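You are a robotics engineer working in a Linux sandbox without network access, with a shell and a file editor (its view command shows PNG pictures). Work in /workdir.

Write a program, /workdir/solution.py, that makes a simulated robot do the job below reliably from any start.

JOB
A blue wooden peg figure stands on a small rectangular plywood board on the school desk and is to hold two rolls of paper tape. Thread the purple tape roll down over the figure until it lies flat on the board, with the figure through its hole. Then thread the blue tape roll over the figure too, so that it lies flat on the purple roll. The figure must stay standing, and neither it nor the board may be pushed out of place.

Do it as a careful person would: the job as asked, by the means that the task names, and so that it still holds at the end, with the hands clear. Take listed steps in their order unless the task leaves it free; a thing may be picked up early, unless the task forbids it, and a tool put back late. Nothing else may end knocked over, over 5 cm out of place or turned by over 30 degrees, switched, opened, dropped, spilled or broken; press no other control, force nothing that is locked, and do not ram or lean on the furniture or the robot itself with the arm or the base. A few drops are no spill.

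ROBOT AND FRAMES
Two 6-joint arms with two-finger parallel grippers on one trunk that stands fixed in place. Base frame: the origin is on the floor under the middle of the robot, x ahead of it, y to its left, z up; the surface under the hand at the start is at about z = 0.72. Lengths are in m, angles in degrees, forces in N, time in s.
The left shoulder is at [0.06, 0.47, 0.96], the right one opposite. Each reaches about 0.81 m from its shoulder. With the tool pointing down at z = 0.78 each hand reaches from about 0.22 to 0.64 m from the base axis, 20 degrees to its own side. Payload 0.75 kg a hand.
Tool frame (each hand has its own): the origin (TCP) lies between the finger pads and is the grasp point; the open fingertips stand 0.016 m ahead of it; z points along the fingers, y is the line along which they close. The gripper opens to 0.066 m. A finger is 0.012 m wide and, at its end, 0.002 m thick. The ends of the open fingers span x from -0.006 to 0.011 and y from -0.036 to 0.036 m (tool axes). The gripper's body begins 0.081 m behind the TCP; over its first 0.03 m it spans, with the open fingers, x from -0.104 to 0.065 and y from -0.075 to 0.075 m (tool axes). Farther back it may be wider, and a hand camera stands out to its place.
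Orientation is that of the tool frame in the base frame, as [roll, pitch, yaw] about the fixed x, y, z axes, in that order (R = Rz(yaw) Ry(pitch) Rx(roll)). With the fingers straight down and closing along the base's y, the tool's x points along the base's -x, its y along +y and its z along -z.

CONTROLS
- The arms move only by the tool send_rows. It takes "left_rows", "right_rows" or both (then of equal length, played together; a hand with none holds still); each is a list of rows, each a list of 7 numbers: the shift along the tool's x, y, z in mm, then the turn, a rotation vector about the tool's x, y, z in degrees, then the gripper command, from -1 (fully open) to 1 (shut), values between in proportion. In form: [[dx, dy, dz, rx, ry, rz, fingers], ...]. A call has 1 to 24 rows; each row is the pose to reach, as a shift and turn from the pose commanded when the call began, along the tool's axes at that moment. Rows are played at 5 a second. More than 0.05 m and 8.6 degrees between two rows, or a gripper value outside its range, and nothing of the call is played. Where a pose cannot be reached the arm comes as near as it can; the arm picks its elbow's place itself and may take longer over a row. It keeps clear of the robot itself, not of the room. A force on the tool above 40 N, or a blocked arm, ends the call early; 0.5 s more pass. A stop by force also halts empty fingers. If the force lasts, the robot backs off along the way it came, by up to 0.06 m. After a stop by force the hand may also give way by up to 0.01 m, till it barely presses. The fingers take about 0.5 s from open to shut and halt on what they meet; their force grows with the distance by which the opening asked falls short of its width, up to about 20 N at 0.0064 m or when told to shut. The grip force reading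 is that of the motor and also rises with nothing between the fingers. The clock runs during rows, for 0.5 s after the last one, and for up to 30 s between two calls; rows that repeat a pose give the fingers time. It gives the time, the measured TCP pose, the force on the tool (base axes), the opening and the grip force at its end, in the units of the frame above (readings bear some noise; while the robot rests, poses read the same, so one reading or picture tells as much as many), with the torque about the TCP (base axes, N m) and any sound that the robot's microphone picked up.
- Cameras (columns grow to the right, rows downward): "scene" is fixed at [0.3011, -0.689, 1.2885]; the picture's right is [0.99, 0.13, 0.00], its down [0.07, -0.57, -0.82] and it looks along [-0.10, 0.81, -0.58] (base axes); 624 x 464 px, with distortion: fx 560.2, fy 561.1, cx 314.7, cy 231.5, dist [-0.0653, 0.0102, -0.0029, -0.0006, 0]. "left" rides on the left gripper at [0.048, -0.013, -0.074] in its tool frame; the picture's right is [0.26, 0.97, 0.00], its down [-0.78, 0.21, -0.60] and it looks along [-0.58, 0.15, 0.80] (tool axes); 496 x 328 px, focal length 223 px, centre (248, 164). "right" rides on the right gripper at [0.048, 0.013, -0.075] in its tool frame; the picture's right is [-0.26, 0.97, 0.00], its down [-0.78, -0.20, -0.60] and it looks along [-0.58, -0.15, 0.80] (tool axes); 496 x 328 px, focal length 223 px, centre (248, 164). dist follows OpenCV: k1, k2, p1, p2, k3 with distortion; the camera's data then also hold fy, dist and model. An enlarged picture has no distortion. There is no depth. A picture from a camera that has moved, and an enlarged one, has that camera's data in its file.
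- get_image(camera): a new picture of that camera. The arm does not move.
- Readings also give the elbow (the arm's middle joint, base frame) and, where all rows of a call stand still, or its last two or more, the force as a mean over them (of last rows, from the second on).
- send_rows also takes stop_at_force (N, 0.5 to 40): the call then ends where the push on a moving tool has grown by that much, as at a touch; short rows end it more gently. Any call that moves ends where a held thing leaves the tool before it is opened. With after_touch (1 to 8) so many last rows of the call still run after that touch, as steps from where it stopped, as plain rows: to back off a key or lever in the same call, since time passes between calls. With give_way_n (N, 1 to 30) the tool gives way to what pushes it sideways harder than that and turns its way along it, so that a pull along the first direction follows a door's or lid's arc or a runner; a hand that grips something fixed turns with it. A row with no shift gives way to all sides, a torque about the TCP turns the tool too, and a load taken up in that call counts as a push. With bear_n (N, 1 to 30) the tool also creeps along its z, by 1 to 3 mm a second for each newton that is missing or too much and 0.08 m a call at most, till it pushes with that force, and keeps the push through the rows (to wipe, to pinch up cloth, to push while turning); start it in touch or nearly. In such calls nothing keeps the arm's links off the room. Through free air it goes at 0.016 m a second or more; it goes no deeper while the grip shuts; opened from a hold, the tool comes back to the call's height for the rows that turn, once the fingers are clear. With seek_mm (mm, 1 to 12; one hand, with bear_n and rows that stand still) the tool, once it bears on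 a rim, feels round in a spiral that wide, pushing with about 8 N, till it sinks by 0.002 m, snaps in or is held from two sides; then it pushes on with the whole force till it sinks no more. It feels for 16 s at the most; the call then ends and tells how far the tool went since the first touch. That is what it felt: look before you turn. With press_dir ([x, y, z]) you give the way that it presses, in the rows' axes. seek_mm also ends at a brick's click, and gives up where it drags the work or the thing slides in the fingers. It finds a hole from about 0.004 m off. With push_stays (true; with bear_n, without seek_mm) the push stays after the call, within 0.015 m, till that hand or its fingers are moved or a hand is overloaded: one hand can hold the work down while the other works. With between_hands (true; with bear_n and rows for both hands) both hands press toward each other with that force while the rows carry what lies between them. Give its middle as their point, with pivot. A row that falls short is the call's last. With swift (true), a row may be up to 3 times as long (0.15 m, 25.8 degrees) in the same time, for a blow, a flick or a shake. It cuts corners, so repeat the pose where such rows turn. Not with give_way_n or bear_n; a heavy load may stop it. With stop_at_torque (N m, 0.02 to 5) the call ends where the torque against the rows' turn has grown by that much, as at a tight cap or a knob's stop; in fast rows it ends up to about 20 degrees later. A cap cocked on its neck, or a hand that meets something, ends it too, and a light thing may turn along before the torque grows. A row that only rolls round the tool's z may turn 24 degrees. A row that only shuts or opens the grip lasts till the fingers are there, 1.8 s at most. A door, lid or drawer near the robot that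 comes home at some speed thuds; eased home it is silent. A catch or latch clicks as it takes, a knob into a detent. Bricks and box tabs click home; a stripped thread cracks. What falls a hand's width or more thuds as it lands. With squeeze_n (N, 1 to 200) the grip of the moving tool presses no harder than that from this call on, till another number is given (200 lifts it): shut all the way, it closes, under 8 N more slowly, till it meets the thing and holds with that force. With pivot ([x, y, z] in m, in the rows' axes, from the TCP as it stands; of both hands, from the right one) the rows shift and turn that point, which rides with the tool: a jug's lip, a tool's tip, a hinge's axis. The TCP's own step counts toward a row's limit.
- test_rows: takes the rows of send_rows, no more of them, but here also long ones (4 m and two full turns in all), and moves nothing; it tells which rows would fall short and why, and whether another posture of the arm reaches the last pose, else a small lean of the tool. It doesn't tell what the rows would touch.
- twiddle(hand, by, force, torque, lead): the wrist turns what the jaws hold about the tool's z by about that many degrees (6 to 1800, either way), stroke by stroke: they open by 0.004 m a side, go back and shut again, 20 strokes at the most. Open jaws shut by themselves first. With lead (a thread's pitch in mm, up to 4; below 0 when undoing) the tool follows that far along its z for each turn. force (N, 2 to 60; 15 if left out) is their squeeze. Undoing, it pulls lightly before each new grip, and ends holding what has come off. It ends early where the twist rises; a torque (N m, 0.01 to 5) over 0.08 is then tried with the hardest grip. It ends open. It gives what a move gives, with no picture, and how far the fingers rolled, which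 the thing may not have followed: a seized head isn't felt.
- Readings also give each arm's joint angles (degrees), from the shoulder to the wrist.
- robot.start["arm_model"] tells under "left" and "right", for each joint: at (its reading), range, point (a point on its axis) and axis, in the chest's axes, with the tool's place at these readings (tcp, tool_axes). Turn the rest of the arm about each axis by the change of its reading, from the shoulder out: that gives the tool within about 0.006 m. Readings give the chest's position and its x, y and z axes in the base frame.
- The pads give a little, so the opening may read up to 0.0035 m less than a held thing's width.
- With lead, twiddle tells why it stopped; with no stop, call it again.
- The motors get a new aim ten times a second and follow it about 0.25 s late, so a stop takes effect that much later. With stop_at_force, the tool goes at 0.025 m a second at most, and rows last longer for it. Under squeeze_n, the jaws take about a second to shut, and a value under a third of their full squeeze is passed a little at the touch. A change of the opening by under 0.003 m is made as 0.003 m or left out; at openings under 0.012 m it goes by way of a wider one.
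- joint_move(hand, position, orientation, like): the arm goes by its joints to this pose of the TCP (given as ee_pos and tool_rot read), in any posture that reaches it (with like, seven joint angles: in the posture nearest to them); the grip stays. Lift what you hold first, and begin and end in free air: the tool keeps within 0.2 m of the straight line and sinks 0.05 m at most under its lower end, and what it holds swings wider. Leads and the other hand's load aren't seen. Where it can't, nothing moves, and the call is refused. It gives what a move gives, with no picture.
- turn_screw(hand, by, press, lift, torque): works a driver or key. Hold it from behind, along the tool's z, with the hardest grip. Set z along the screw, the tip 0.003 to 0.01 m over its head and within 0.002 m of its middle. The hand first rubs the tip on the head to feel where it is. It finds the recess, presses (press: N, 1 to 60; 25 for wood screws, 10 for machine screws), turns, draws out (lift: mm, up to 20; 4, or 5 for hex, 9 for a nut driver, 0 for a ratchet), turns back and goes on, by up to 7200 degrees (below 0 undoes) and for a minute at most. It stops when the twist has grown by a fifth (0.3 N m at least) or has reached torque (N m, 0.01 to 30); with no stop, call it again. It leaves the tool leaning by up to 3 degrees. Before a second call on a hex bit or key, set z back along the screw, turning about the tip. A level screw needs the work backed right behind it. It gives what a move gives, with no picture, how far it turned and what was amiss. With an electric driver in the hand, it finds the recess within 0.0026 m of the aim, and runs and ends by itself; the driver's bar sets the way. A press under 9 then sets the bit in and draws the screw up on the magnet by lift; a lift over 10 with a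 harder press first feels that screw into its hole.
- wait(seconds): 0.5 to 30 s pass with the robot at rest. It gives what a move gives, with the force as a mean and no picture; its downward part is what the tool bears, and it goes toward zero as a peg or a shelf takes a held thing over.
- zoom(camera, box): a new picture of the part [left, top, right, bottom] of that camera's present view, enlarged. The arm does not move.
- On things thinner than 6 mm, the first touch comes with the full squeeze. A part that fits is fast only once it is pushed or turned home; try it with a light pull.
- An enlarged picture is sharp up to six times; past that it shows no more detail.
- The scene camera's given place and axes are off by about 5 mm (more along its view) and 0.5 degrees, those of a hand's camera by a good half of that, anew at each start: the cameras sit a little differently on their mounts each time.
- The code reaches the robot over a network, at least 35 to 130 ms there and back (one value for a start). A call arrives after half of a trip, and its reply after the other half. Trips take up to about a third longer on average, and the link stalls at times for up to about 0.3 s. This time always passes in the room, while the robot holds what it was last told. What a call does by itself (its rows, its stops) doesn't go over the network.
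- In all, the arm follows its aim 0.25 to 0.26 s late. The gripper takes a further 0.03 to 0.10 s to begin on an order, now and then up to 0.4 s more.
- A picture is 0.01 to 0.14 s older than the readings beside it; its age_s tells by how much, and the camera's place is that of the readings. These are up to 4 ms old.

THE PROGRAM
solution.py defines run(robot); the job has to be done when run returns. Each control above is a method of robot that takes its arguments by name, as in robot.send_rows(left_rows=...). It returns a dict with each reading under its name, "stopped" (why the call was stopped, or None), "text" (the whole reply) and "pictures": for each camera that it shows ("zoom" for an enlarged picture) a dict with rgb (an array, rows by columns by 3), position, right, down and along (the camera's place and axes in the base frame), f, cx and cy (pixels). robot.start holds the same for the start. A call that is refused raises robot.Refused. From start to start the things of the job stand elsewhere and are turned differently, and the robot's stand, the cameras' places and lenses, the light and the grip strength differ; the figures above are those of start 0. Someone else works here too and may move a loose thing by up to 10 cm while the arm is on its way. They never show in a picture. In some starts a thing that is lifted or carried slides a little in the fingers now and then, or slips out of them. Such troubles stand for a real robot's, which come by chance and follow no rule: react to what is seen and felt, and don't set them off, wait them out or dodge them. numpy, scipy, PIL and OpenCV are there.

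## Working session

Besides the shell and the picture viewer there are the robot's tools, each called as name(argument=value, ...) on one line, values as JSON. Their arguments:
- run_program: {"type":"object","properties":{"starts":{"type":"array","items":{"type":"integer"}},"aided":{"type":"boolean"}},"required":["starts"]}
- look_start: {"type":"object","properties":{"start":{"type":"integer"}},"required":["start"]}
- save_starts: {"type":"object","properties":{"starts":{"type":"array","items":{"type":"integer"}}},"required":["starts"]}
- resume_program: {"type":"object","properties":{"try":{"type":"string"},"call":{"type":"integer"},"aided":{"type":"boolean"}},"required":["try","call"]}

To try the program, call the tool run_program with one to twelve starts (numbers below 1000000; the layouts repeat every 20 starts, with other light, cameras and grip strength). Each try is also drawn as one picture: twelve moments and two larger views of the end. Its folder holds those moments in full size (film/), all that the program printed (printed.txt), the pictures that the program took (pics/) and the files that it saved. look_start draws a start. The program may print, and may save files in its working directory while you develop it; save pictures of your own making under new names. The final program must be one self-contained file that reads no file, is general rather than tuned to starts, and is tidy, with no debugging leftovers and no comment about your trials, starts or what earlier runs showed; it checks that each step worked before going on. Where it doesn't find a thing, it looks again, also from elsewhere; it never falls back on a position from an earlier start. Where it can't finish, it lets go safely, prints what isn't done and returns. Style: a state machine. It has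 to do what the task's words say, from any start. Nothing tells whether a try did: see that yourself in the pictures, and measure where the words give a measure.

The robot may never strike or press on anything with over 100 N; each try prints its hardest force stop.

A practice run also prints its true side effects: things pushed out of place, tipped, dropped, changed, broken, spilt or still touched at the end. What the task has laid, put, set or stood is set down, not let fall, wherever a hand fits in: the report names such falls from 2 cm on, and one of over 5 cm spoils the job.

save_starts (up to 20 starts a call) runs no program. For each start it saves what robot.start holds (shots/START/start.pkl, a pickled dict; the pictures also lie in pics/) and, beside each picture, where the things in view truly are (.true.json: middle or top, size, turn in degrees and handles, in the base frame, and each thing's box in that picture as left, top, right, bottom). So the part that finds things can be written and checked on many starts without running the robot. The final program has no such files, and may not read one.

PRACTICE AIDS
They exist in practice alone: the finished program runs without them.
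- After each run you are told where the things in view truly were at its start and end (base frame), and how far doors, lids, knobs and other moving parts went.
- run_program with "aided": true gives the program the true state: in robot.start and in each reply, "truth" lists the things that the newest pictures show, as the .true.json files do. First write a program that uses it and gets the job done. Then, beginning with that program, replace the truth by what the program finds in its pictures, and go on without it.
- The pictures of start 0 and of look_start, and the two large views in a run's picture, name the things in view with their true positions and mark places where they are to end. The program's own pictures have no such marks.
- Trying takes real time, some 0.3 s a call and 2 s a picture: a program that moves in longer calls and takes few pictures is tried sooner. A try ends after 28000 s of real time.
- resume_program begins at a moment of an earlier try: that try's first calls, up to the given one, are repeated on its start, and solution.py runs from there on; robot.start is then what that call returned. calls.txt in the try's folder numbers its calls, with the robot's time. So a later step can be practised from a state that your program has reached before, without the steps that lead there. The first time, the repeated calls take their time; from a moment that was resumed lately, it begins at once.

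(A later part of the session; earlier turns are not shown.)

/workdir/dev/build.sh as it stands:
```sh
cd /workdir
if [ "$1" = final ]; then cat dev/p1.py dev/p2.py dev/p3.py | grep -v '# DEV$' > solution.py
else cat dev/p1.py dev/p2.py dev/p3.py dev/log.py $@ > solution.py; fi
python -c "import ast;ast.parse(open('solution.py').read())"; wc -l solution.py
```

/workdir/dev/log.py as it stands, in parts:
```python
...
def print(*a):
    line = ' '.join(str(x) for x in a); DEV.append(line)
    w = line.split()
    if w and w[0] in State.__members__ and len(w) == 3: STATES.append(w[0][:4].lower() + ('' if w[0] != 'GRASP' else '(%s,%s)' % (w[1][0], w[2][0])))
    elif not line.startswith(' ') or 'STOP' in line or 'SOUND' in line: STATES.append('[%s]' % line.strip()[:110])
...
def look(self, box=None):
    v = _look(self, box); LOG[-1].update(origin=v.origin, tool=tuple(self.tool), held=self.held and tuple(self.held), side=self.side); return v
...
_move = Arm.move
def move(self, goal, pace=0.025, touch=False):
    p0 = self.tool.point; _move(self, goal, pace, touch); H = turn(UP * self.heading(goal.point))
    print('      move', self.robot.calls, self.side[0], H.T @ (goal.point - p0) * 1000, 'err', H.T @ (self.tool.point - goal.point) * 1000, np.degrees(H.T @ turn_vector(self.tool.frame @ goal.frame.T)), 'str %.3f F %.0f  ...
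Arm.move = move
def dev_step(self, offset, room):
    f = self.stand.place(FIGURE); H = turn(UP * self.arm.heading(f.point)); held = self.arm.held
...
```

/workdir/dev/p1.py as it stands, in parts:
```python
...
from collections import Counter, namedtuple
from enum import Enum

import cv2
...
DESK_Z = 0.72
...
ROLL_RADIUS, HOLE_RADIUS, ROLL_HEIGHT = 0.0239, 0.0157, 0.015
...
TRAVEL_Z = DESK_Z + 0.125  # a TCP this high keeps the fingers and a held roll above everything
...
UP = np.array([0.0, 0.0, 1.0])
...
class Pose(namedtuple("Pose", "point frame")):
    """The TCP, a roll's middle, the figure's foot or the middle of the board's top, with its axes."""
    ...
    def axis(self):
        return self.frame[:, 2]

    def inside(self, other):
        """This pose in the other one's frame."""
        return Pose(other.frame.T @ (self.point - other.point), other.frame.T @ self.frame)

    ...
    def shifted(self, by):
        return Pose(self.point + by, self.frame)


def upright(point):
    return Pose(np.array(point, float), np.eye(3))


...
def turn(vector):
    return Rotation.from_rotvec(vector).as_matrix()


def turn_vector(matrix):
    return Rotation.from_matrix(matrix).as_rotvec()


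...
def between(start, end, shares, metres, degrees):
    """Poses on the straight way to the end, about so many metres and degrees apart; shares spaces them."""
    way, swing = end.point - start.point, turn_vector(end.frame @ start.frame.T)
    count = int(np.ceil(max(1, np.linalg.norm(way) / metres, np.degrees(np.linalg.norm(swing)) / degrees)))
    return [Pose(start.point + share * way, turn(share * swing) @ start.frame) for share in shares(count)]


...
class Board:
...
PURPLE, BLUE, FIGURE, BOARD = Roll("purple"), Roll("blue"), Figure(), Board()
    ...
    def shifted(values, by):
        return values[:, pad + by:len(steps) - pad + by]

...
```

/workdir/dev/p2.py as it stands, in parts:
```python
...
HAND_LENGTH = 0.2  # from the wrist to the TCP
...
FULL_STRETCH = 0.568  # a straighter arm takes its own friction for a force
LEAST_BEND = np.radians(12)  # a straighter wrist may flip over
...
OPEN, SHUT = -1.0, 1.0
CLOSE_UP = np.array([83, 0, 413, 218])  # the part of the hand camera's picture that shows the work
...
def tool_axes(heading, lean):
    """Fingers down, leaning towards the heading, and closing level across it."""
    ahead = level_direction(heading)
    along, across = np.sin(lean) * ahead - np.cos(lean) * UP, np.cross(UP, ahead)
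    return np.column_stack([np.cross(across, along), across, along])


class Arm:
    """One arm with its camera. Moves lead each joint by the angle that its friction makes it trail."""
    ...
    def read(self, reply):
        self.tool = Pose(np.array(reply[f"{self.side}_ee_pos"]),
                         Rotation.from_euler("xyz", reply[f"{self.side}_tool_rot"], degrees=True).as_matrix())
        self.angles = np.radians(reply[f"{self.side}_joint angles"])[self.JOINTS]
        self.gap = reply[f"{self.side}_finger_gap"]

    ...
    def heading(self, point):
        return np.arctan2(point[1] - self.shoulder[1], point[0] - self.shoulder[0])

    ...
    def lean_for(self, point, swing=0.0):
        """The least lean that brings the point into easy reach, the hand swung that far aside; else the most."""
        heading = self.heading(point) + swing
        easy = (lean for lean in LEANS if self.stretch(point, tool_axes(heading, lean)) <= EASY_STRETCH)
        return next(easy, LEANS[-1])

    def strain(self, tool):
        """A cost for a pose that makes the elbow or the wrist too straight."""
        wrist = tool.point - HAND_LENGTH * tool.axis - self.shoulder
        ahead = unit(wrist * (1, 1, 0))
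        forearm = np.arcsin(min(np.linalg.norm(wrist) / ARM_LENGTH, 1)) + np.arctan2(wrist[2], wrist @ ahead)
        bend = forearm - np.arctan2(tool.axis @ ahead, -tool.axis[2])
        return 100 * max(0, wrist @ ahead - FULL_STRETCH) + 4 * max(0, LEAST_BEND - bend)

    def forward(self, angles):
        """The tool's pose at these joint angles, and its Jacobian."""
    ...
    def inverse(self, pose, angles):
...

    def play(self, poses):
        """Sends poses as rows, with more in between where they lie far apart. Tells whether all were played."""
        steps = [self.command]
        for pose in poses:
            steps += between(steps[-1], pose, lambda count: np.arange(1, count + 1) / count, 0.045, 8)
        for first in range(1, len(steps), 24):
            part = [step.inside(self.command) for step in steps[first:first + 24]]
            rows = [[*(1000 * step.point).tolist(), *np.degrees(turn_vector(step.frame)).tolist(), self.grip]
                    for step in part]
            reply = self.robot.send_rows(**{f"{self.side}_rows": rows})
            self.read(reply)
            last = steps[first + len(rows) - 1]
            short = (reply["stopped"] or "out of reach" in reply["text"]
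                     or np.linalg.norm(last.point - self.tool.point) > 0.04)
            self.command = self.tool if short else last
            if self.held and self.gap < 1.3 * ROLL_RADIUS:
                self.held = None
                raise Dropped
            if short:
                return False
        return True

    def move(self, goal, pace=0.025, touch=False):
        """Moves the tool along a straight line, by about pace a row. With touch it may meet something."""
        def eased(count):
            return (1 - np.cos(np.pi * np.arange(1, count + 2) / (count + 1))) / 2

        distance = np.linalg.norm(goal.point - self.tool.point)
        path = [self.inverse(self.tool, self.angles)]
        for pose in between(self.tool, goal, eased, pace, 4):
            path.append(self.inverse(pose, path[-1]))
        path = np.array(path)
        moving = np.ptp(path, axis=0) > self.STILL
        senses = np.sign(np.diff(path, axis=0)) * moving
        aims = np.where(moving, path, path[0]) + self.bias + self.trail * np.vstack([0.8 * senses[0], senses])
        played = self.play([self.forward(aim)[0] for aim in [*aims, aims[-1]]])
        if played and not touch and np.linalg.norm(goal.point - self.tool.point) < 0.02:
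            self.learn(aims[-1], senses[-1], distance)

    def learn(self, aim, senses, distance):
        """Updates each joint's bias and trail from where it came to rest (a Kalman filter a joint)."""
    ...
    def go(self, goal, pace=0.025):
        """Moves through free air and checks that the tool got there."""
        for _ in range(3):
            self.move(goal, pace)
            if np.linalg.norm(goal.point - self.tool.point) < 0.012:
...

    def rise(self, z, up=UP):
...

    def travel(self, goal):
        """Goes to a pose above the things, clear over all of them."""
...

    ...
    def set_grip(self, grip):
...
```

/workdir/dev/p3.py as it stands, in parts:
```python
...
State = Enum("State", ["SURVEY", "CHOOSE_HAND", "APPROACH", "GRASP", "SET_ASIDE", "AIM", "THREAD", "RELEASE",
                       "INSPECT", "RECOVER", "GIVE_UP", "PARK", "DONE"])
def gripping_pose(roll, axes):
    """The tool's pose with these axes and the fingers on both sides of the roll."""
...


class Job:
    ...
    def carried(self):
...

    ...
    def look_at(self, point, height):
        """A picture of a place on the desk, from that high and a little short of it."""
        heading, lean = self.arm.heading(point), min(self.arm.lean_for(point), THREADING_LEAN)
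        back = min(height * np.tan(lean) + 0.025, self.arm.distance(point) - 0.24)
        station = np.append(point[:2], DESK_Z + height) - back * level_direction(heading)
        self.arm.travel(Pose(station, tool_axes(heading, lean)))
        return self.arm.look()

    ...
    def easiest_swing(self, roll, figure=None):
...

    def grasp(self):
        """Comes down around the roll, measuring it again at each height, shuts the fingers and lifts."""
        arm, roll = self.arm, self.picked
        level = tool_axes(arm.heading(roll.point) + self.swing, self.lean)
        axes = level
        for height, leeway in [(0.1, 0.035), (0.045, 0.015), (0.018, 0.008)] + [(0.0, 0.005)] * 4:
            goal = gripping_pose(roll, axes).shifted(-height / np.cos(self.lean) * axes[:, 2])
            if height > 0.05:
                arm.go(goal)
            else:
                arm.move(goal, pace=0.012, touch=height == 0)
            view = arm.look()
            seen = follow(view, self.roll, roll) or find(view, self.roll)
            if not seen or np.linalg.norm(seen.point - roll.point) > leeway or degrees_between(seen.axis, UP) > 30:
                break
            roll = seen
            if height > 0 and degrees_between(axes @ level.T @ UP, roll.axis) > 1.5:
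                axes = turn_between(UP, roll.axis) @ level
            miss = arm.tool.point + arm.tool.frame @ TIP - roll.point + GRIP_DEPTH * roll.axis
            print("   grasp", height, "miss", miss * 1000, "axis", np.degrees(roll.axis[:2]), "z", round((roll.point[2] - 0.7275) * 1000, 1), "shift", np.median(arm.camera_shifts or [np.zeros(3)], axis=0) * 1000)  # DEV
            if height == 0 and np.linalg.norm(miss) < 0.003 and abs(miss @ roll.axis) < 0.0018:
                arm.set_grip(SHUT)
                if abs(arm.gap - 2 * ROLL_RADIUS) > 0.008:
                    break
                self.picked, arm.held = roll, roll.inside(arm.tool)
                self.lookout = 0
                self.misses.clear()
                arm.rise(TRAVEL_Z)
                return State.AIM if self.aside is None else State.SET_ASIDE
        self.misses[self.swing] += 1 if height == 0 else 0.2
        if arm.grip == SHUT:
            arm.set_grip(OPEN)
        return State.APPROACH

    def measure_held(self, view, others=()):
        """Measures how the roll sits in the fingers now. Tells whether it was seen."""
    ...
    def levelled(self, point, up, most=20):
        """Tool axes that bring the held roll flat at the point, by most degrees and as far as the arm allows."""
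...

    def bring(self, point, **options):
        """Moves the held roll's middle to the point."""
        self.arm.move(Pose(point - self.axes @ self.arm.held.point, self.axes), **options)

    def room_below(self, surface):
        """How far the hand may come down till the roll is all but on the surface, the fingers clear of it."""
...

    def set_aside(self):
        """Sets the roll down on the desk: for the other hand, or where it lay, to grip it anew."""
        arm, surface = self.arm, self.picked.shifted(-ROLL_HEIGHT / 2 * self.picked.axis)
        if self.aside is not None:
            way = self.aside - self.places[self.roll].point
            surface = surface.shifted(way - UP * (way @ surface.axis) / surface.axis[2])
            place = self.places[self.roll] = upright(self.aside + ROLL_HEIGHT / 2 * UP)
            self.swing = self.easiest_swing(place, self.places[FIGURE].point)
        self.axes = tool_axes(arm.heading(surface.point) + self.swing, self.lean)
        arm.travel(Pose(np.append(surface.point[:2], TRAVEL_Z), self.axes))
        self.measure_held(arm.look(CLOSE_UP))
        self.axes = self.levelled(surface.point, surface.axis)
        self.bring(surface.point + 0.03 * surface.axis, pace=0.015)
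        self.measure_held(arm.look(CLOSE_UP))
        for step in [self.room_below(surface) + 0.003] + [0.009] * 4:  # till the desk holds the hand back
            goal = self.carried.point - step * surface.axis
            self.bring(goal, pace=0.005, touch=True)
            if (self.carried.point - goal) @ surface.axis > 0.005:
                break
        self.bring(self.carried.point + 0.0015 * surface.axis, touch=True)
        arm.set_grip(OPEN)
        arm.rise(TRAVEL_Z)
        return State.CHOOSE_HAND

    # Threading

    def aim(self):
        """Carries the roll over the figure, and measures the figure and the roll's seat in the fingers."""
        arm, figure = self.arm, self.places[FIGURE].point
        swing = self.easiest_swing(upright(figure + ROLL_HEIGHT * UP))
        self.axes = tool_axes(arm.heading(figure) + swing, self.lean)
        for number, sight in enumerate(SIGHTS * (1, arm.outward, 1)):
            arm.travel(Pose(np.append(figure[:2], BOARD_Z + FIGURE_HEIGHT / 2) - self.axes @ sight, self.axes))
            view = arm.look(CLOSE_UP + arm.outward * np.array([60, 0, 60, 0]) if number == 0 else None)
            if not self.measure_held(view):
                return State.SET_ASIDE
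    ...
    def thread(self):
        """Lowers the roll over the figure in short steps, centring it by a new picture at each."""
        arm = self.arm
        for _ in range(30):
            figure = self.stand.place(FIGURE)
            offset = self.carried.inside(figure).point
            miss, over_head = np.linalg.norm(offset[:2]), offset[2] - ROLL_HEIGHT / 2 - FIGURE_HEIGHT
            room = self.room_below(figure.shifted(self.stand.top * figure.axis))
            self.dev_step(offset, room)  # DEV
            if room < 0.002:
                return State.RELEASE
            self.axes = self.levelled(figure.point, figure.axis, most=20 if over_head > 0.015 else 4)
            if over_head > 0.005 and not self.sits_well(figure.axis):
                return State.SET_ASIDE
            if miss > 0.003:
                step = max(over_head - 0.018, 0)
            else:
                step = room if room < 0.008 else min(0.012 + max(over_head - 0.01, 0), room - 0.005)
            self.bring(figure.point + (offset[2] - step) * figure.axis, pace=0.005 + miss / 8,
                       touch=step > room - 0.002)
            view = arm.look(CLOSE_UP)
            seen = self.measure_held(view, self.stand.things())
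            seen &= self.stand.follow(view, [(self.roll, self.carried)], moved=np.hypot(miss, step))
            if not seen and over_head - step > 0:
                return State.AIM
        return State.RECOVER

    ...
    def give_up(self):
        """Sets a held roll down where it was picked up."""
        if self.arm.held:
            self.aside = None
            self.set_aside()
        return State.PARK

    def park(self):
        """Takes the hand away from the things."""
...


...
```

```bash
cd /workdir && cat > solution.py <<'E'
def run(robot):
    print(robot.start['text'][:1500])
    print(robot.start.keys())
E
sed -n 80,90p runs/019_start105/calls.txt | tr '\n' ';'; python - <<'E'
import json,glob
for f in sorted(glob.glob('/workdir/runs/019_start105/pics/*right.json'))[-9:]:
    d=json.load(open(f)); print(f[-14:], d['position'], d['along'])
E
```

```text
80 97.2 s send_rows;81 98.8 s send_rows;82 100.4 s send_rows;83 103.6 s send_rows;84 105.2 s send_rows;85 106.8 s send_rows;86 108.4 s send_rows;87 110.0 s send_rows;88 111.6 s send_rows;89 113.2 s send_rows;90 114.8 s send_rows;072_right.json [0.1668, 0.0829, 0.8443] [0.9563, 0.2162, -0.1969]
074_right.json [0.1673, 0.0849, 0.8444] [0.9524, 0.223, -0.2079]
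076_right.json [0.1672, 0.0866, 0.8443] [0.9499, 0.2243, -0.2175]
079_right.json [0.1672, 0.0901, 0.8444] [0.9472, 0.2292, -0.2244]
083_right.json [0.2494, -0.0451, 0.8952] [0.5139, 0.7369, -0.4393]
085_right.json [0.2236, 0.0128, 0.8695] [0.7074, 0.6177, -0.3437]
087_right.json [0.2483, 0.0457, 0.8208] [0.7101, 0.6133, -0.3459]
090_right.json [0.2615, 0.0589, 0.7945] [0.709, 0.6153, -0.3444]
092_right.json [0.2654, 0.0693, 0.7755] [0.7197, 0.6094, -0.3328]
```

resume_program(try="019_start105", call=81)

```text
start 105: the program ran to its end; ended at 99 s after 0 calls; force stops 0; side effects: washi is still touched; washi does not stay where it was left; picture: runs/021_start105/film.png
truly, at the start (base frame, m): paper tape roll middle [0.345, -0.234, 0.727], turned 81.0 degrees; plywood plaque middle [0.46, -0.06, 0.724], turned -90.0 degrees; paper tape roll middle [0.337, 0.122, 0.727], turned -82.0 degrees; wooden peg figure middle [0.46, -0.06, 0.758], turned -90.0 degrees; plywood offcut middle [0.558, 0.159, 0.729], turned -115.0 degrees; plywood offcut middle [0.581, 0.181, 0.735], turned -39.0 degrees; plywood offcut middle [0.57, 0.172, 0.723], turned -70.0 degrees; twine reel middle [0.542, -0.265, 0.736], turned -86.0 degrees; button middle [0.581, -0.198, 0.722], turned -73.0 degrees; drawing paper middle [0.595, 0.218, 0.72], its own corners [[0.447, 0.323, 0.721], [0.447, 0.113, 0.721], [0.743, 0.113, 0.72], [0.744, 0.323, 0.72]], 100% lying open; button middle [0.584, -0.166, 0.722], turned -99.0 degrees; pink paper middle [0.48, -0.43, 0.732], its own corners [[0.338, -0.333, 0.732], [0.342, -0.532, 0.732], [0.622, -0.528, 0.732], [0.618, -0.328, 0.732]], 100% lying open; button middle [0.582, -0.13, 0.722], turned -96.0 degrees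; pink folder middle [0.475, -0.43, 0.726], turned -88.0 degrees; button middle [0.616, -0.198, 0.722], turned -90.0 degrees; button middle [0.618, -0.164, 0.722], turned -93.0 degrees
truly, at the end (base frame, m): paper tape roll middle [0.459, -0.061, 0.735], turned 85.0 degrees; plywood plaque middle [0.46, -0.06, 0.724], turned -90.0 degrees; paper tape roll middle [0.402, -0.092, 0.856], turned -57.0 degrees; wooden peg figure middle [0.46, -0.06, 0.758], turned -90.0 degrees; button middle [0.582, -0.13, 0.722], turned -96.0 degrees; button middle [0.584, -0.166, 0.722], turned -99.0 degrees; button middle [0.581, -0.198, 0.722], turned -73.0 degrees; twine reel middle [0.542, -0.265, 0.736], turned -86.0 degrees; button middle [0.618, -0.133, 0.722], turned -76.0 degrees; button middle [0.618, -0.164, 0.722], turned -93.0 degrees; stapler arm middle [0.514, 0.506, 0.835], turned to -0.0 degrees (shut 0.0, open 16.0); button middle [0.616, -0.198, 0.722], turned -90.0 degrees; stapler middle [0.515, 0.508, 0.803], turned -112.0 degrees; plywood star middle [0.438, 0.506, 0.726], turned -68.0 degrees; clear box middle [0.5, 0.508, 0.754], turned -90.0 degrees; plywood offcut middle [0.558, 0.159, 0.729], turned -115.0 degrees
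truly, parts that move: stapler arm turns from 0 (shut) to 16 (open) degrees: -0 at the start, -0 to -0 on the way, -0 at the end; clear bead case lid turns from 0 (shut) to 105 (open) degrees: -0 at the start, -0 to -0 on the way, -0 at the end
time: 98.8
left_ee_pos: [0.3275, 0.4002, 1.0028]
left_tool_rot: [-178.8, 6.8, 165.8]
left_ft_force: [1.1, -0.6, 0.0]
left_ft_torque: [0.0, -0.02, 0.03]
left_finger_gap: 0.0661
left_grip_force: 0.1
left_joint angles: [13.8, -18.8, 0.0, 120.8, 1.3, 71.4, -0.8]
left_elbow: [0.0212, 0.48, 1.263]
right_ee_pos: [0.3953, -0.0949, 0.8654]
right_tool_rot: [-179.5, 38.0, -104.7]
right_ft_force: [-0.7, -1.4, 3.8]
right_ft_torque: [0.04, -0.08, -0.07]
right_finger_gap: 0.0466
right_grip_force: 26.0
right_joint angles: [40.3, 22.0, 0.0, 108.1, 51.3, 26.2, -77.1]
right_elbow: [0.188, -0.362, 1.2159]
right joints allow a turn about the tool's z of: [250.0, -100.0]
chest position: [-0.0, 0.0, 0.96]
chest axes: [[1.0, 0.0, 0.0], [0.0, 1.0, 0.0], [0.0, 0.0, 1.0]]
dict_keys(['stopped', 'text', 'time', 'left_ee_pos', 'left_tool_rot', 'left_ft_force', 'left_ft_torque', 'left_finger_gap', 'left_grip_force', 'left_joint angles', 'left_elbow', 'right_ee_pos', 'right_tool_rot', 'right_ft_force', 'right_ft_torque', 'right_finger_gap', 'right_grip_force', 'right_joint angles', 'right_elbow', "right joints allow a turn about the tool's z of", 'chest position', 'chest axes', 'pictures', 'arm_model'])
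```

```bash
cd /workdir && cat > dev/e4.py <<'E'

def run(robot):
    np.set_printoptions(precision=1, suppress=True)
    arm = Arm(robot, "right"); out = []
    def rows_for(poses):
        return [[*(1000 * s.point).tolist(), *np.degrees(turn_vector(s.frame)).tolist(), -1] for s in [p.inside(arm.command) for p in poses]]
    texts = set()
    for x in (0.26, 0.30, 0.34):
        for y in (-0.3, -0.15, 0.0, 0.1):
            p = np.array([x, y, DESK_Z + ROLL_HEIGHT / 2])
            for swing in np.radians([0, -30, -60, -90, 45, 90]):
                for lean in {arm.lean_for(p, swing), max(arm.lean_for(p, swing), np.radians(28))}:
                    axes = tool_axes(arm.heading(p) + swing, lean); g = gripping_pose(upright(p), axes)
                    if arm.strain(g) > 0.5: continue
                    r = robot.test_rows(right_rows=rows_for([Pose(np.array([x, y, 0.86]), tool_axes(arm.heading(p), min(lean, 0.4))), g.shifted(-0.1 / np.cos(lean) * g.axis), g.shifted(-0.045 / np.cos(lean) * g.axis), g]))
                    w = g.point - HAND_LENGTH * g.axis
                    out.append((x, y, round(np.degrees(swing)), round(np.degrees(lean)), w.round(3).tolist(), r['text'][:260]))
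    import json; json.dump(out, open('map.json', 'w'))
    # what a refused row does to the commanded pose
    p = np.array([0.337, 0.122, DESK_Z + 0.05]); axes = tool_axes(arm.heading(p) - np.radians(45), np.radians(44)); g = gripping_pose(upright(p), axes)
    Arm(robot, "left").park()
    arm.travel(g.shifted(-0.06 / np.cos(0.77) * g.axis))
    print('lag before', (arm.command.point - arm.tool.point) * 1000)
    arm.move(g, pace=0.012); a = arm.tool.point
    r = robot.send_rows(right_rows=[[0, 0, 0, 0, 0, 0, -1]] * 4); arm.read(r)
    print('moved by rows that stand still', (arm.tool.point - a) * 1000, r['text'][:200].split('time')[0])
E
cat dev/p1.py dev/p2.py dev/p3.py dev/e4.py | grep -v '# DEV$' > solution.py
```

```text
(no output)
```

run_program(starts=[105], aided=true)

```text
start 105: the program ran to its end; ended at 21 s after 115 calls; force stops 0; side effects: none; picture: runs/022_start105/film.png
truly, at the start (base frame, m): paper tape roll middle [0.345, -0.234, 0.727], turned 81.0 degrees; plywood plaque middle [0.46, -0.06, 0.724], turned -90.0 degrees; paper tape roll middle [0.337, 0.122, 0.727], turned -82.0 degrees; wooden peg figure middle [0.46, -0.06, 0.758], turned -90.0 degrees; plywood offcut middle [0.558, 0.159, 0.729], turned -115.0 degrees; plywood offcut middle [0.581, 0.181, 0.735], turned -39.0 degrees; plywood offcut middle [0.57, 0.172, 0.723], turned -70.0 degrees; twine reel middle [0.542, -0.265, 0.736], turned -86.0 degrees; button middle [0.581, -0.198, 0.722], turned -73.0 degrees; drawing paper middle [0.595, 0.218, 0.72], its own corners [[0.447, 0.323, 0.721], [0.447, 0.113, 0.721], [0.743, 0.113, 0.72], [0.744, 0.323, 0.72]], 100% lying open; button middle [0.584, -0.166, 0.722], turned -99.0 degrees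; pink paper middle [0.48, -0.43, 0.732], its own corners [[0.338, -0.333, 0.732], [0.342, -0.532, 0.732], [0.622, -0.528, 0.732], [0.618, -0.328, 0.732]], 100% lying open; button middle [0.582, -0.13, 0.722], turned -96.0 degrees; pink folder middle [0.475, -0.43, 0.726], turned -88.0 degrees; button middle [0.616, -0.198, 0.722], turned -90.0 degrees; button middle [0.618, -0.164, 0.722], turned -93.0 degrees
truly, at the end (base frame, m): paper tape roll middle [0.345, -0.234, 0.727], turned 81.0 degrees; plywood plaque middle [0.46, -0.06, 0.724], turned -90.0 degrees; paper tape roll middle [0.337, 0.122, 0.727], turned -82.0 degrees; wooden peg figure middle [0.46, -0.06, 0.758], turned -90.0 degrees; plywood offcut middle [0.558, 0.159, 0.729], turned -115.0 degrees; plywood offcut middle [0.57, 0.172, 0.723], turned -70.0 degrees; plywood offcut middle [0.581, 0.181, 0.735], turned -39.0 degrees; stapler arm middle [0.514, 0.506, 0.835], turned to -0.0 degrees (shut 0.0, open 16.0); drawing paper middle [0.595, 0.218, 0.72], its own corners [[0.447, 0.323, 0.721], [0.447, 0.113, 0.721], [0.743, 0.113, 0.72], [0.744, 0.323, 0.72]], 100% lying open; stapler middle [0.515, 0.508, 0.803], turned -112.0 degrees; plywood star middle [0.438, 0.506, 0.726], turned -68.0 degrees; clear box middle [0.5, 0.508, 0.754], turned -90.0 degrees; clear box middle [0.545, 0.388, 0.754], turned -90.0 degrees; clear bead case lid middle [0.608, 0.388, 0.803], turned to -0.0 degrees (shut 0.0, open 105.0); wooden bead middle [0.573, 0.366, 0.735], turned -77.0 degrees; button middle [0.582, -0.13, 0.722], turned -96.0 degrees
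truly, parts that move: stapler arm turns from 0 (shut) to 16 (open) degrees: -0 at the start, -0 to -0 on the way, -0 at the end; clear bead case lid turns from 0 (shut) to 105 (open) degrees: -0 at the start, -0 to -0 on the way, -0 at the end
lag before [-3.7  2.3 -0.6]
moved by rows that stand still [ 0.1  0.  -0.4]
```

```bash
cd /workdir && python - <<'E'
import json,collections,re
o=json.load(open('runs/022_start105/map.json'))
print(collections.Counter(re.sub(r'[\d.]+','#',t[-1])[:150] for t in o).most_common(6))
o.sort(key=lambda t:t[4][0])
ok=lambda t:'body' not in t[-1] and 'short' not in t[-1]
for t in o:
    if t[4][0]<0.19 or not ok(t): print(t[:5], 'ok' if ok(t) else re.findall(r'row \d: ([^;]*); short by ([\d.]+)',t[-1])[:1])
E
```

```text
[('every row is in reach', 88), ("right hand would fall short: row #, # (row #: the arm would meet the robot's body; short by # m and # degrees; no clear posture reaches the last pose ", 9), ('right hand would fall short: row #, # (row #: the arm would meet the other arm; short by # m and # degrees; another posture of the arm reaches the las', 8), ("right hand would fall short: row # (row #: the arm would meet the robot's body; short by # m and # degrees; no clear posture reaches the last pose fro", 2), ('right hand would fall short: row # (row #: the arm would meet the other arm; short by # m and # degrees; another posture of the arm reaches the last p', 2), ("right hand would fall short: row #, #, # (row #: the arm would meet the robot's body; short by # m and # degrees; no clear posture reaches the last po", 1)]
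[0.26, 0.1, -60, 42, [0.122, 0.074, 0.887]] [("the arm would meet the robot's body", '0.024')]
[0.3, 0.1, -60, 44, [0.155, 0.082, 0.882]] [('the arm would meet the other arm', '0.09')]
[0.26, -0.15, -60, 28, [0.163, -0.147, 0.916]] [("the arm would meet the robot's body", '0.013')]
[0.26, 0.0, -60, 28, [0.164, -0.012, 0.916]] [("the arm would meet the robot's body", '0.016')]
[0.26, -0.3, -60, 28, [0.169, -0.267, 0.916]] [("the arm would meet the robot's body", '0.035')]
[0.26, 0.0, -90, 28, [0.171, 0.038, 0.916]] [("the arm would meet the robot's body", '0.031')]
[0.26, -0.15, -90, 28, [0.178, -0.099, 0.916]] [("the arm would meet the robot's body", '0.039')]
[0.26, 0.0, -30, 28, [0.182, -0.058, 0.916]] [("the arm would meet the robot's body", '0.035')]
[0.26, 0.1, -30, 28, [0.186, 0.037, 0.916]] [("the arm would meet the robot's body", '0.033')]
[0.26, -0.3, -90, 28, [0.197, -0.226, 0.916]] [("the arm would meet the robot's body", '0.035')]
[0.26, 0.1, -30, 20, [0.208, 0.055, 0.928]] [("the arm would meet the robot's body", '0.029')]
[0.26, 0.0, 0, 28, [0.222, -0.089, 0.916]] [("the arm would meet the robot's body", '0.018')]
[0.3, 0.1, -30, 28, [0.223, 0.041, 0.916]] [('the arm would meet the other arm', '0.09')]
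[0.26, 0.1, 0, 28, [0.228, 0.008, 0.916]] [("the arm would meet the robot's body", '0.036')]
[0.3, 0.1, -30, 24, [0.234, 0.05, 0.922]] [('the arm would meet the other arm', '0.09')]
[0.34, 0.1, -30, 32, [0.248, 0.039, 0.909]] [('the arm would meet the other arm', '0.128')]
[0.3, 0.1, 0, 28, [0.262, 0.011, 0.916]] [('the arm would meet the other arm', '0.09')]
[0.3, 0.1, 0, 22, [0.27, 0.03, 0.925]] [('the arm would meet the other arm', '0.095')]
[0.34, 0.1, 0, 28, [0.297, 0.013, 0.916]] [('the arm would meet the other arm', '0.128')]
[0.34, 0.1, 0, 26, [0.3, 0.019, 0.919]] [('the arm would meet the other arm', '0.128')]
[0.34, 0.0, -90, 10, [0.312, 0.017, 0.937]] [('the arm would meet the other arm', '0.015')]
[0.3, 0.1, 45, 32, [0.342, -0.002, 0.909]] [('the arm would meet the other arm', '0.09')]
[0.34, 0.1, 45, 42, [0.385, -0.033, 0.887]] [('the arm would meet the other arm', '0.128')]
```

```bash
cd /workdir && cat > solution.py <<'E'
def run(robot):
    s = robot.start
    print([l for l in s['text'].split('\n') if l.startswith(('right_ee', 'right_tool', 'right_joint', 'right_ft_f', 'right hand', 'stopped'))], s['stopped'])
    r = robot.send_rows(right_rows=[[0, 0, 0, 0, 0, 0, 1]] * 2 + [[0, 0, -15, 0, 0, 0, 1]] * 3)
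    print([l for l in r['text'].split('\n') if l.startswith(('right_ee', 'right hand', 'stopped'))])
E
```

```text
(no output)
```

resume_program(try="019_start105", call=88)

```text
start 105: the program ran to its end; ended at 114 s after 1 calls; force stops 0; side effects: washi is still touched; picture: runs/023_start105/film.png
truly, at the start (base frame, m): paper tape roll middle [0.345, -0.234, 0.727], turned 81.0 degrees; plywood plaque middle [0.46, -0.06, 0.724], turned -90.0 degrees; paper tape roll middle [0.337, 0.122, 0.727], turned -82.0 degrees; wooden peg figure middle [0.46, -0.06, 0.758], turned -90.0 degrees; plywood offcut middle [0.558, 0.159, 0.729], turned -115.0 degrees; plywood offcut middle [0.581, 0.181, 0.735], turned -39.0 degrees; plywood offcut middle [0.57, 0.172, 0.723], turned -70.0 degrees; twine reel middle [0.542, -0.265, 0.736], turned -86.0 degrees; button middle [0.581, -0.198, 0.722], turned -73.0 degrees; drawing paper middle [0.595, 0.218, 0.72], its own corners [[0.447, 0.323, 0.721], [0.447, 0.113, 0.721], [0.743, 0.113, 0.72], [0.744, 0.323, 0.72]], 100% lying open; button middle [0.584, -0.166, 0.722], turned -99.0 degrees; pink paper middle [0.48, -0.43, 0.732], its own corners [[0.338, -0.333, 0.732], [0.342, -0.532, 0.732], [0.622, -0.528, 0.732], [0.618, -0.328, 0.732]], 100% lying open; button middle [0.582, -0.13, 0.722], turned -96.0 degrees; pink folder middle [0.475, -0.43, 0.726], turned -88.0 degrees; button middle [0.616, -0.198, 0.722], turned -90.0 degrees; button middle [0.618, -0.164, 0.722], turned -93.0 degrees
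truly, at the end (base frame, m): paper tape roll middle [0.459, -0.061, 0.735], turned 85.0 degrees; plywood plaque middle [0.46, -0.06, 0.724], turned -90.0 degrees; paper tape roll middle [0.338, 0.126, 0.857], turned -59.0 degrees; wooden peg figure middle [0.46, -0.06, 0.758], turned -90.0 degrees; plywood offcut middle [0.558, 0.159, 0.729], turned -115.0 degrees; stapler arm middle [0.514, 0.506, 0.835], turned to -0.0 degrees (shut 0.0, open 16.0); plywood offcut middle [0.57, 0.172, 0.723], turned -70.0 degrees; plywood offcut middle [0.581, 0.181, 0.735], turned -39.0 degrees; stapler middle [0.515, 0.508, 0.803], turned -112.0 degrees; drawing paper middle [0.595, 0.218, 0.72], its own corners [[0.447, 0.323, 0.721], [0.447, 0.113, 0.721], [0.743, 0.113, 0.72], [0.744, 0.323, 0.72]], 100% lying open; plywood star middle [0.438, 0.506, 0.726], turned -68.0 degrees; clear box middle [0.5, 0.508, 0.754], turned -90.0 degrees; clear box middle [0.545, 0.388, 0.754], turned -90.0 degrees; clear bead case lid middle [0.608, 0.388, 0.803], turned to -0.0 degrees (shut 0.0, open 105.0); wooden bead middle [0.57, 0.41, 0.735], turned -66.0 degrees; wooden bead middle [0.57, 0.389, 0.735], turned -102.0 degrees
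truly, parts that move: stapler arm turns from 0 (shut) to 16 (open) degrees: -0 at the start, -0 to -0 on the way, -0 at the end; clear bead case lid turns from 0 (shut) to 105 (open) degrees: -0 at the start, -0 to -0 on the way, -0 at the end
['right_ee_pos: [0.3359, 0.1299, 0.8868]', 'right_tool_rot: [178.9, 37.3, -130.1]', 'right_ft_force: [-5.4, -16.1, 1.2]', 'right_joint angles: [68.3, 45.4, 0.0, 60.7, -16.0, 39.0, 27.2]'] None
['right_ee_pos: [0.3309, 0.1214, 0.8712]']
```

```bash
cd /workdir && python - <<'E'
def sub(path, *pairs):
    s = open(path).read()
    for a, b in pairs:
        assert s.count(a) == 1, (path, a, s.count(a))
        s = s.replace(a, b)
    open(path, 'w').write(s)

sub('dev/p1.py', ("from enum import Enum\n", "from contextlib import suppress\nfrom enum import Enum\n"))

s = open('dev/p2.py').read()
old_play = s[s.index("    def play(self, poses):"):s.index("    def move(self")]
sub('dev/p2.py',
(old_play, '''    def rows(self, poses):
        """The poses as the argument of send_rows or test_rows."""
        steps = [pose.inside(self.command) for pose in poses]
        return {f"{self.side}_rows": [[*(1000 * step.point).tolist(), *np.degrees(turn_vector(step.frame)).tolist(),
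                                       self.grip] for step in steps]}

    def reaches(self, tool):
        """Whether the arm gets to this pose, with a little room to spare towards the trunk."""
        nearer = tool.shifted((-0.015, 0, 0))
        return "fall short" not in self.robot.test_rows(**self.rows([tool, nearer]))["text"]

    def resync(self):
        """Infers the commanded pose, which the readings don't give, from where the arm has come to rest."""
        self.command = self.forward(self.inverse(self.tool, self.angles) + self.bias)[0]

    def play(self, poses):
        """Sends poses as rows, with more in between where they lie far apart. Tells whether all were played."""
        steps = [self.command]
        for pose in poses:
            steps += between(steps[-1], pose, lambda count: np.arange(1, count + 1) / count, 0.045, 8)
        for first in range(1, len(steps), 24):
            part = steps[first:first + 24]
            reply = self.robot.send_rows(**self.rows(part))
            self.read(reply)
            self.command = self.tool if reply["stopped"] else part[-1]
            if "out of reach" in reply["text"] and not reply["stopped"]:
                self.resync()
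            if self.held and self.gap < 1.3 * ROLL_RADIUS:
                self.held = None
                raise Dropped
            if reply["stopped"] or "out of reach" in reply["text"]:
                return False
        return True

'''),
('''        """Moves the tool along a straight line, by about pace a row. With touch it may meet something."""
''', '''        """Moves the tool along a straight line, by about pace a row; with touch it may meet something.

        Tells whether all rows were played.
        """
'''),
('''        if played and not touch and np.linalg.norm(goal.point - self.tool.point) < 0.02:
            self.learn(aims[-1], senses[-1], distance)
''', '''        if played and not touch:
            if np.linalg.norm(goal.point - self.tool.point) < 0.02:
                self.learn(aims[-1], senses[-1], distance)
            else:
                self.resync()
        return played
'''),
('''        """A cost for a pose that makes the elbow or the wrist too straight."""
''', '''        """A cost for a pose that is out of reach, or makes the elbow or the wrist too straight."""
'''),
('''        return 100 * max(0, wrist @ ahead - FULL_STRETCH) + 4 * max(0, LEAST_BEND - bend)
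''', '''        cost = 100 * max(0, wrist @ ahead - FULL_STRETCH) + 4 * max(0, LEAST_BEND - bend)
        return cost if cost < 2 and self.reaches(tool) else cost + 2
'''),
)

s = open('dev/p3.py').read()
old_aside = s[s.index("    def set_aside(self):"):s.index("    # Threading")]
sub('dev/p3.py',
('''        self.arm.travel(Pose(station, tool_axes(heading, lean)))
''', '''        with suppress(Blocked):  # a picture from short of there does as well
            self.arm.travel(Pose(station, tool_axes(heading, lean)))
'''),
('''            if height > 0.05:
                arm.go(goal)
            else:
                arm.move(goal, pace=0.012, touch=height == 0)
            view = arm.look()
''', '''            arrived = arm.move(goal, pace=0.025 if height > 0.05 else 0.012, touch=height == 0)
            if not arrived:
                break
            view = arm.look()
'''),
("+= 1 if height == 0 else 0.2", "+= 0.2 if arrived and height > 0 else 1"),
(old_aside, '''    def set_aside(self):
        """Sets the roll down on the desk: for the other hand, or where it lay, to grip it anew."""
        place, swing = self.picked, self.swing
        if self.aside is not None:
            way = self.aside - self.places[self.roll].point
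            place = place.shifted(way - UP * (way @ place.axis) / place.axis[2])
            swing = self.easiest_swing(upright(self.aside + ROLL_HEIGHT / 2 * UP), self.places[FIGURE].point)
        self.carry_over(place, swing)
        self.put_down(place)
        if self.aside is not None:
            self.places[self.roll] = upright(self.aside + ROLL_HEIGHT / 2 * UP)
        return State.CHOOSE_HAND

    def carry_over(self, place, swing):
        """Brings the held roll, flat, to a little above the place where it is to lie."""
        self.axes = tool_axes(self.arm.heading(place.point) + swing, self.lean)
        self.arm.travel(Pose(np.append(place.point[:2], TRAVEL_Z), self.axes))
        self.measure_held(self.arm.look(CLOSE_UP))
        self.axes = self.levelled(place.point, place.axis)
        self.arm.go(self.holding_pose(place.point + 0.022 * place.axis), pace=0.015)

    def put_down(self, place):
        """Lowers the held roll till the desk holds the hand back, lets go and rises."""
        surface = place.shifted(-ROLL_HEIGHT / 2 * place.axis)
        self.measure_held(self.arm.look(CLOSE_UP))
        for step in [self.room_below(surface) + 0.003] + [0.009] * 4:
            goal = self.carried.point - step * surface.axis
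            self.arm.move(self.holding_pose(goal), pace=0.005, touch=True)
            if (self.carried.point - goal) @ surface.axis > 0.005:
                break
        self.arm.move(self.holding_pose(self.carried.point + 0.0015 * surface.axis), touch=True)
        self.arm.set_grip(OPEN)
        self.arm.rise(TRAVEL_Z)

'''),
('''    def bring(self, point, **options):
        """Moves the held roll's middle to the point."""
        self.arm.move(Pose(point - self.axes @ self.arm.held.point, self.axes), **options)
''', '''    def holding_pose(self, point):
        """The tool's pose that puts the held roll's middle at the point."""
        return Pose(point - self.axes @ self.arm.held.point, self.axes)
'''),
('''            self.bring(figure.point + (offset[2] - step) * figure.axis, pace=0.005 + miss / 8,
                       touch=step > room - 0.002)
''', '''            arm.move(self.holding_pose(figure.point + (offset[2] - step) * figure.axis),
                     pace=0.005 + miss / 8, touch=step > room - 0.002)
'''),
('''        """Sets a held roll down where it was picked up."""
        if self.arm.held:
            self.aside = None
            self.set_aside()
''', '''        """Sets a held roll down where it was picked up, or as near there as the arm gets."""
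        if self.arm.held:
            with suppress(Blocked):
                self.carry_over(self.picked, self.swing)
            self.put_down(self.picked)
'''),
)
s=open('dev/log.py').read()
s=s.replace("p0 = self.tool.point; _move(self, goal, pace, touch);","p0 = self.tool.point; ok = _move(self, goal, pace, touch);").replace("astype(int).tolist())\nArm.move","astype(int).tolist())\n    return ok\nArm.move")
open('dev/log.py','w').write(s)
E
grep -n "bring(" dev/p3.py; sed -n '/def recover/,/def give_up/p' dev/p3.py
```

```text
    def recover(self):
        """Gets the hand clear after a slip or a blocked move, and finds out where the roll is."""
        arm = self.arm
        if arm.held:
            arm.rise(TRAVEL_Z)
            self.aside = None
            return State.SET_ASIDE
        arm.set_grip(OPEN)
        arm.rise(TRAVEL_Z)
        if self.stand.pose and np.linalg.norm((arm.tool.point - self.stand.pose.point)[:2]) < 0.04:
            return State.INSPECT
        self.places.pop(self.roll, None)
        return State.SURVEY

    def give_up(self):
```

```bash
cd /workdir && cat > dev/stage2.py <<'E'

# Staged setbacks (dev only): the scenario is picked by where the first roll truly lies.
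def stage(job):
    x, y, _ = next(t['centre'] for t in job.robot.start['truth'] if t['name'] == 'paper tape roll' and t['centre'][1] < -0.1)
    near = lambda a, b: np.hypot(a - x, b - y) < 0.003
    if near(0.345, -0.234):
        print('STAGED no reach test'); Arm.reaches = lambda self, tool: True
    if near(0.294, -0.22):
        aim = job.aim
        def staged_aim():
            a = job.arm; sign = 1 if job.roll is PURPLE else -1
            a.command = Pose(a.command.point + sign * np.array([0.01, 0.015, 0.02]), turn(sign * np.radians([3, 4, 2])) @ a.command.frame); print('STAGED desync')
            return aim()
        job.aim = staged_aim
    if near(0.394, -0.222):
        aim = job.aim
        def blocked(): raise Blocked
        job.aim = lambda: aim() if job.roll is PURPLE else blocked()
        job.set_aside = blocked; job.MOST_VISITS = 4; print('STAGED blocked')
E
sh dev/build.sh dev/stage2.py
```

```text
1282 solution.py
```

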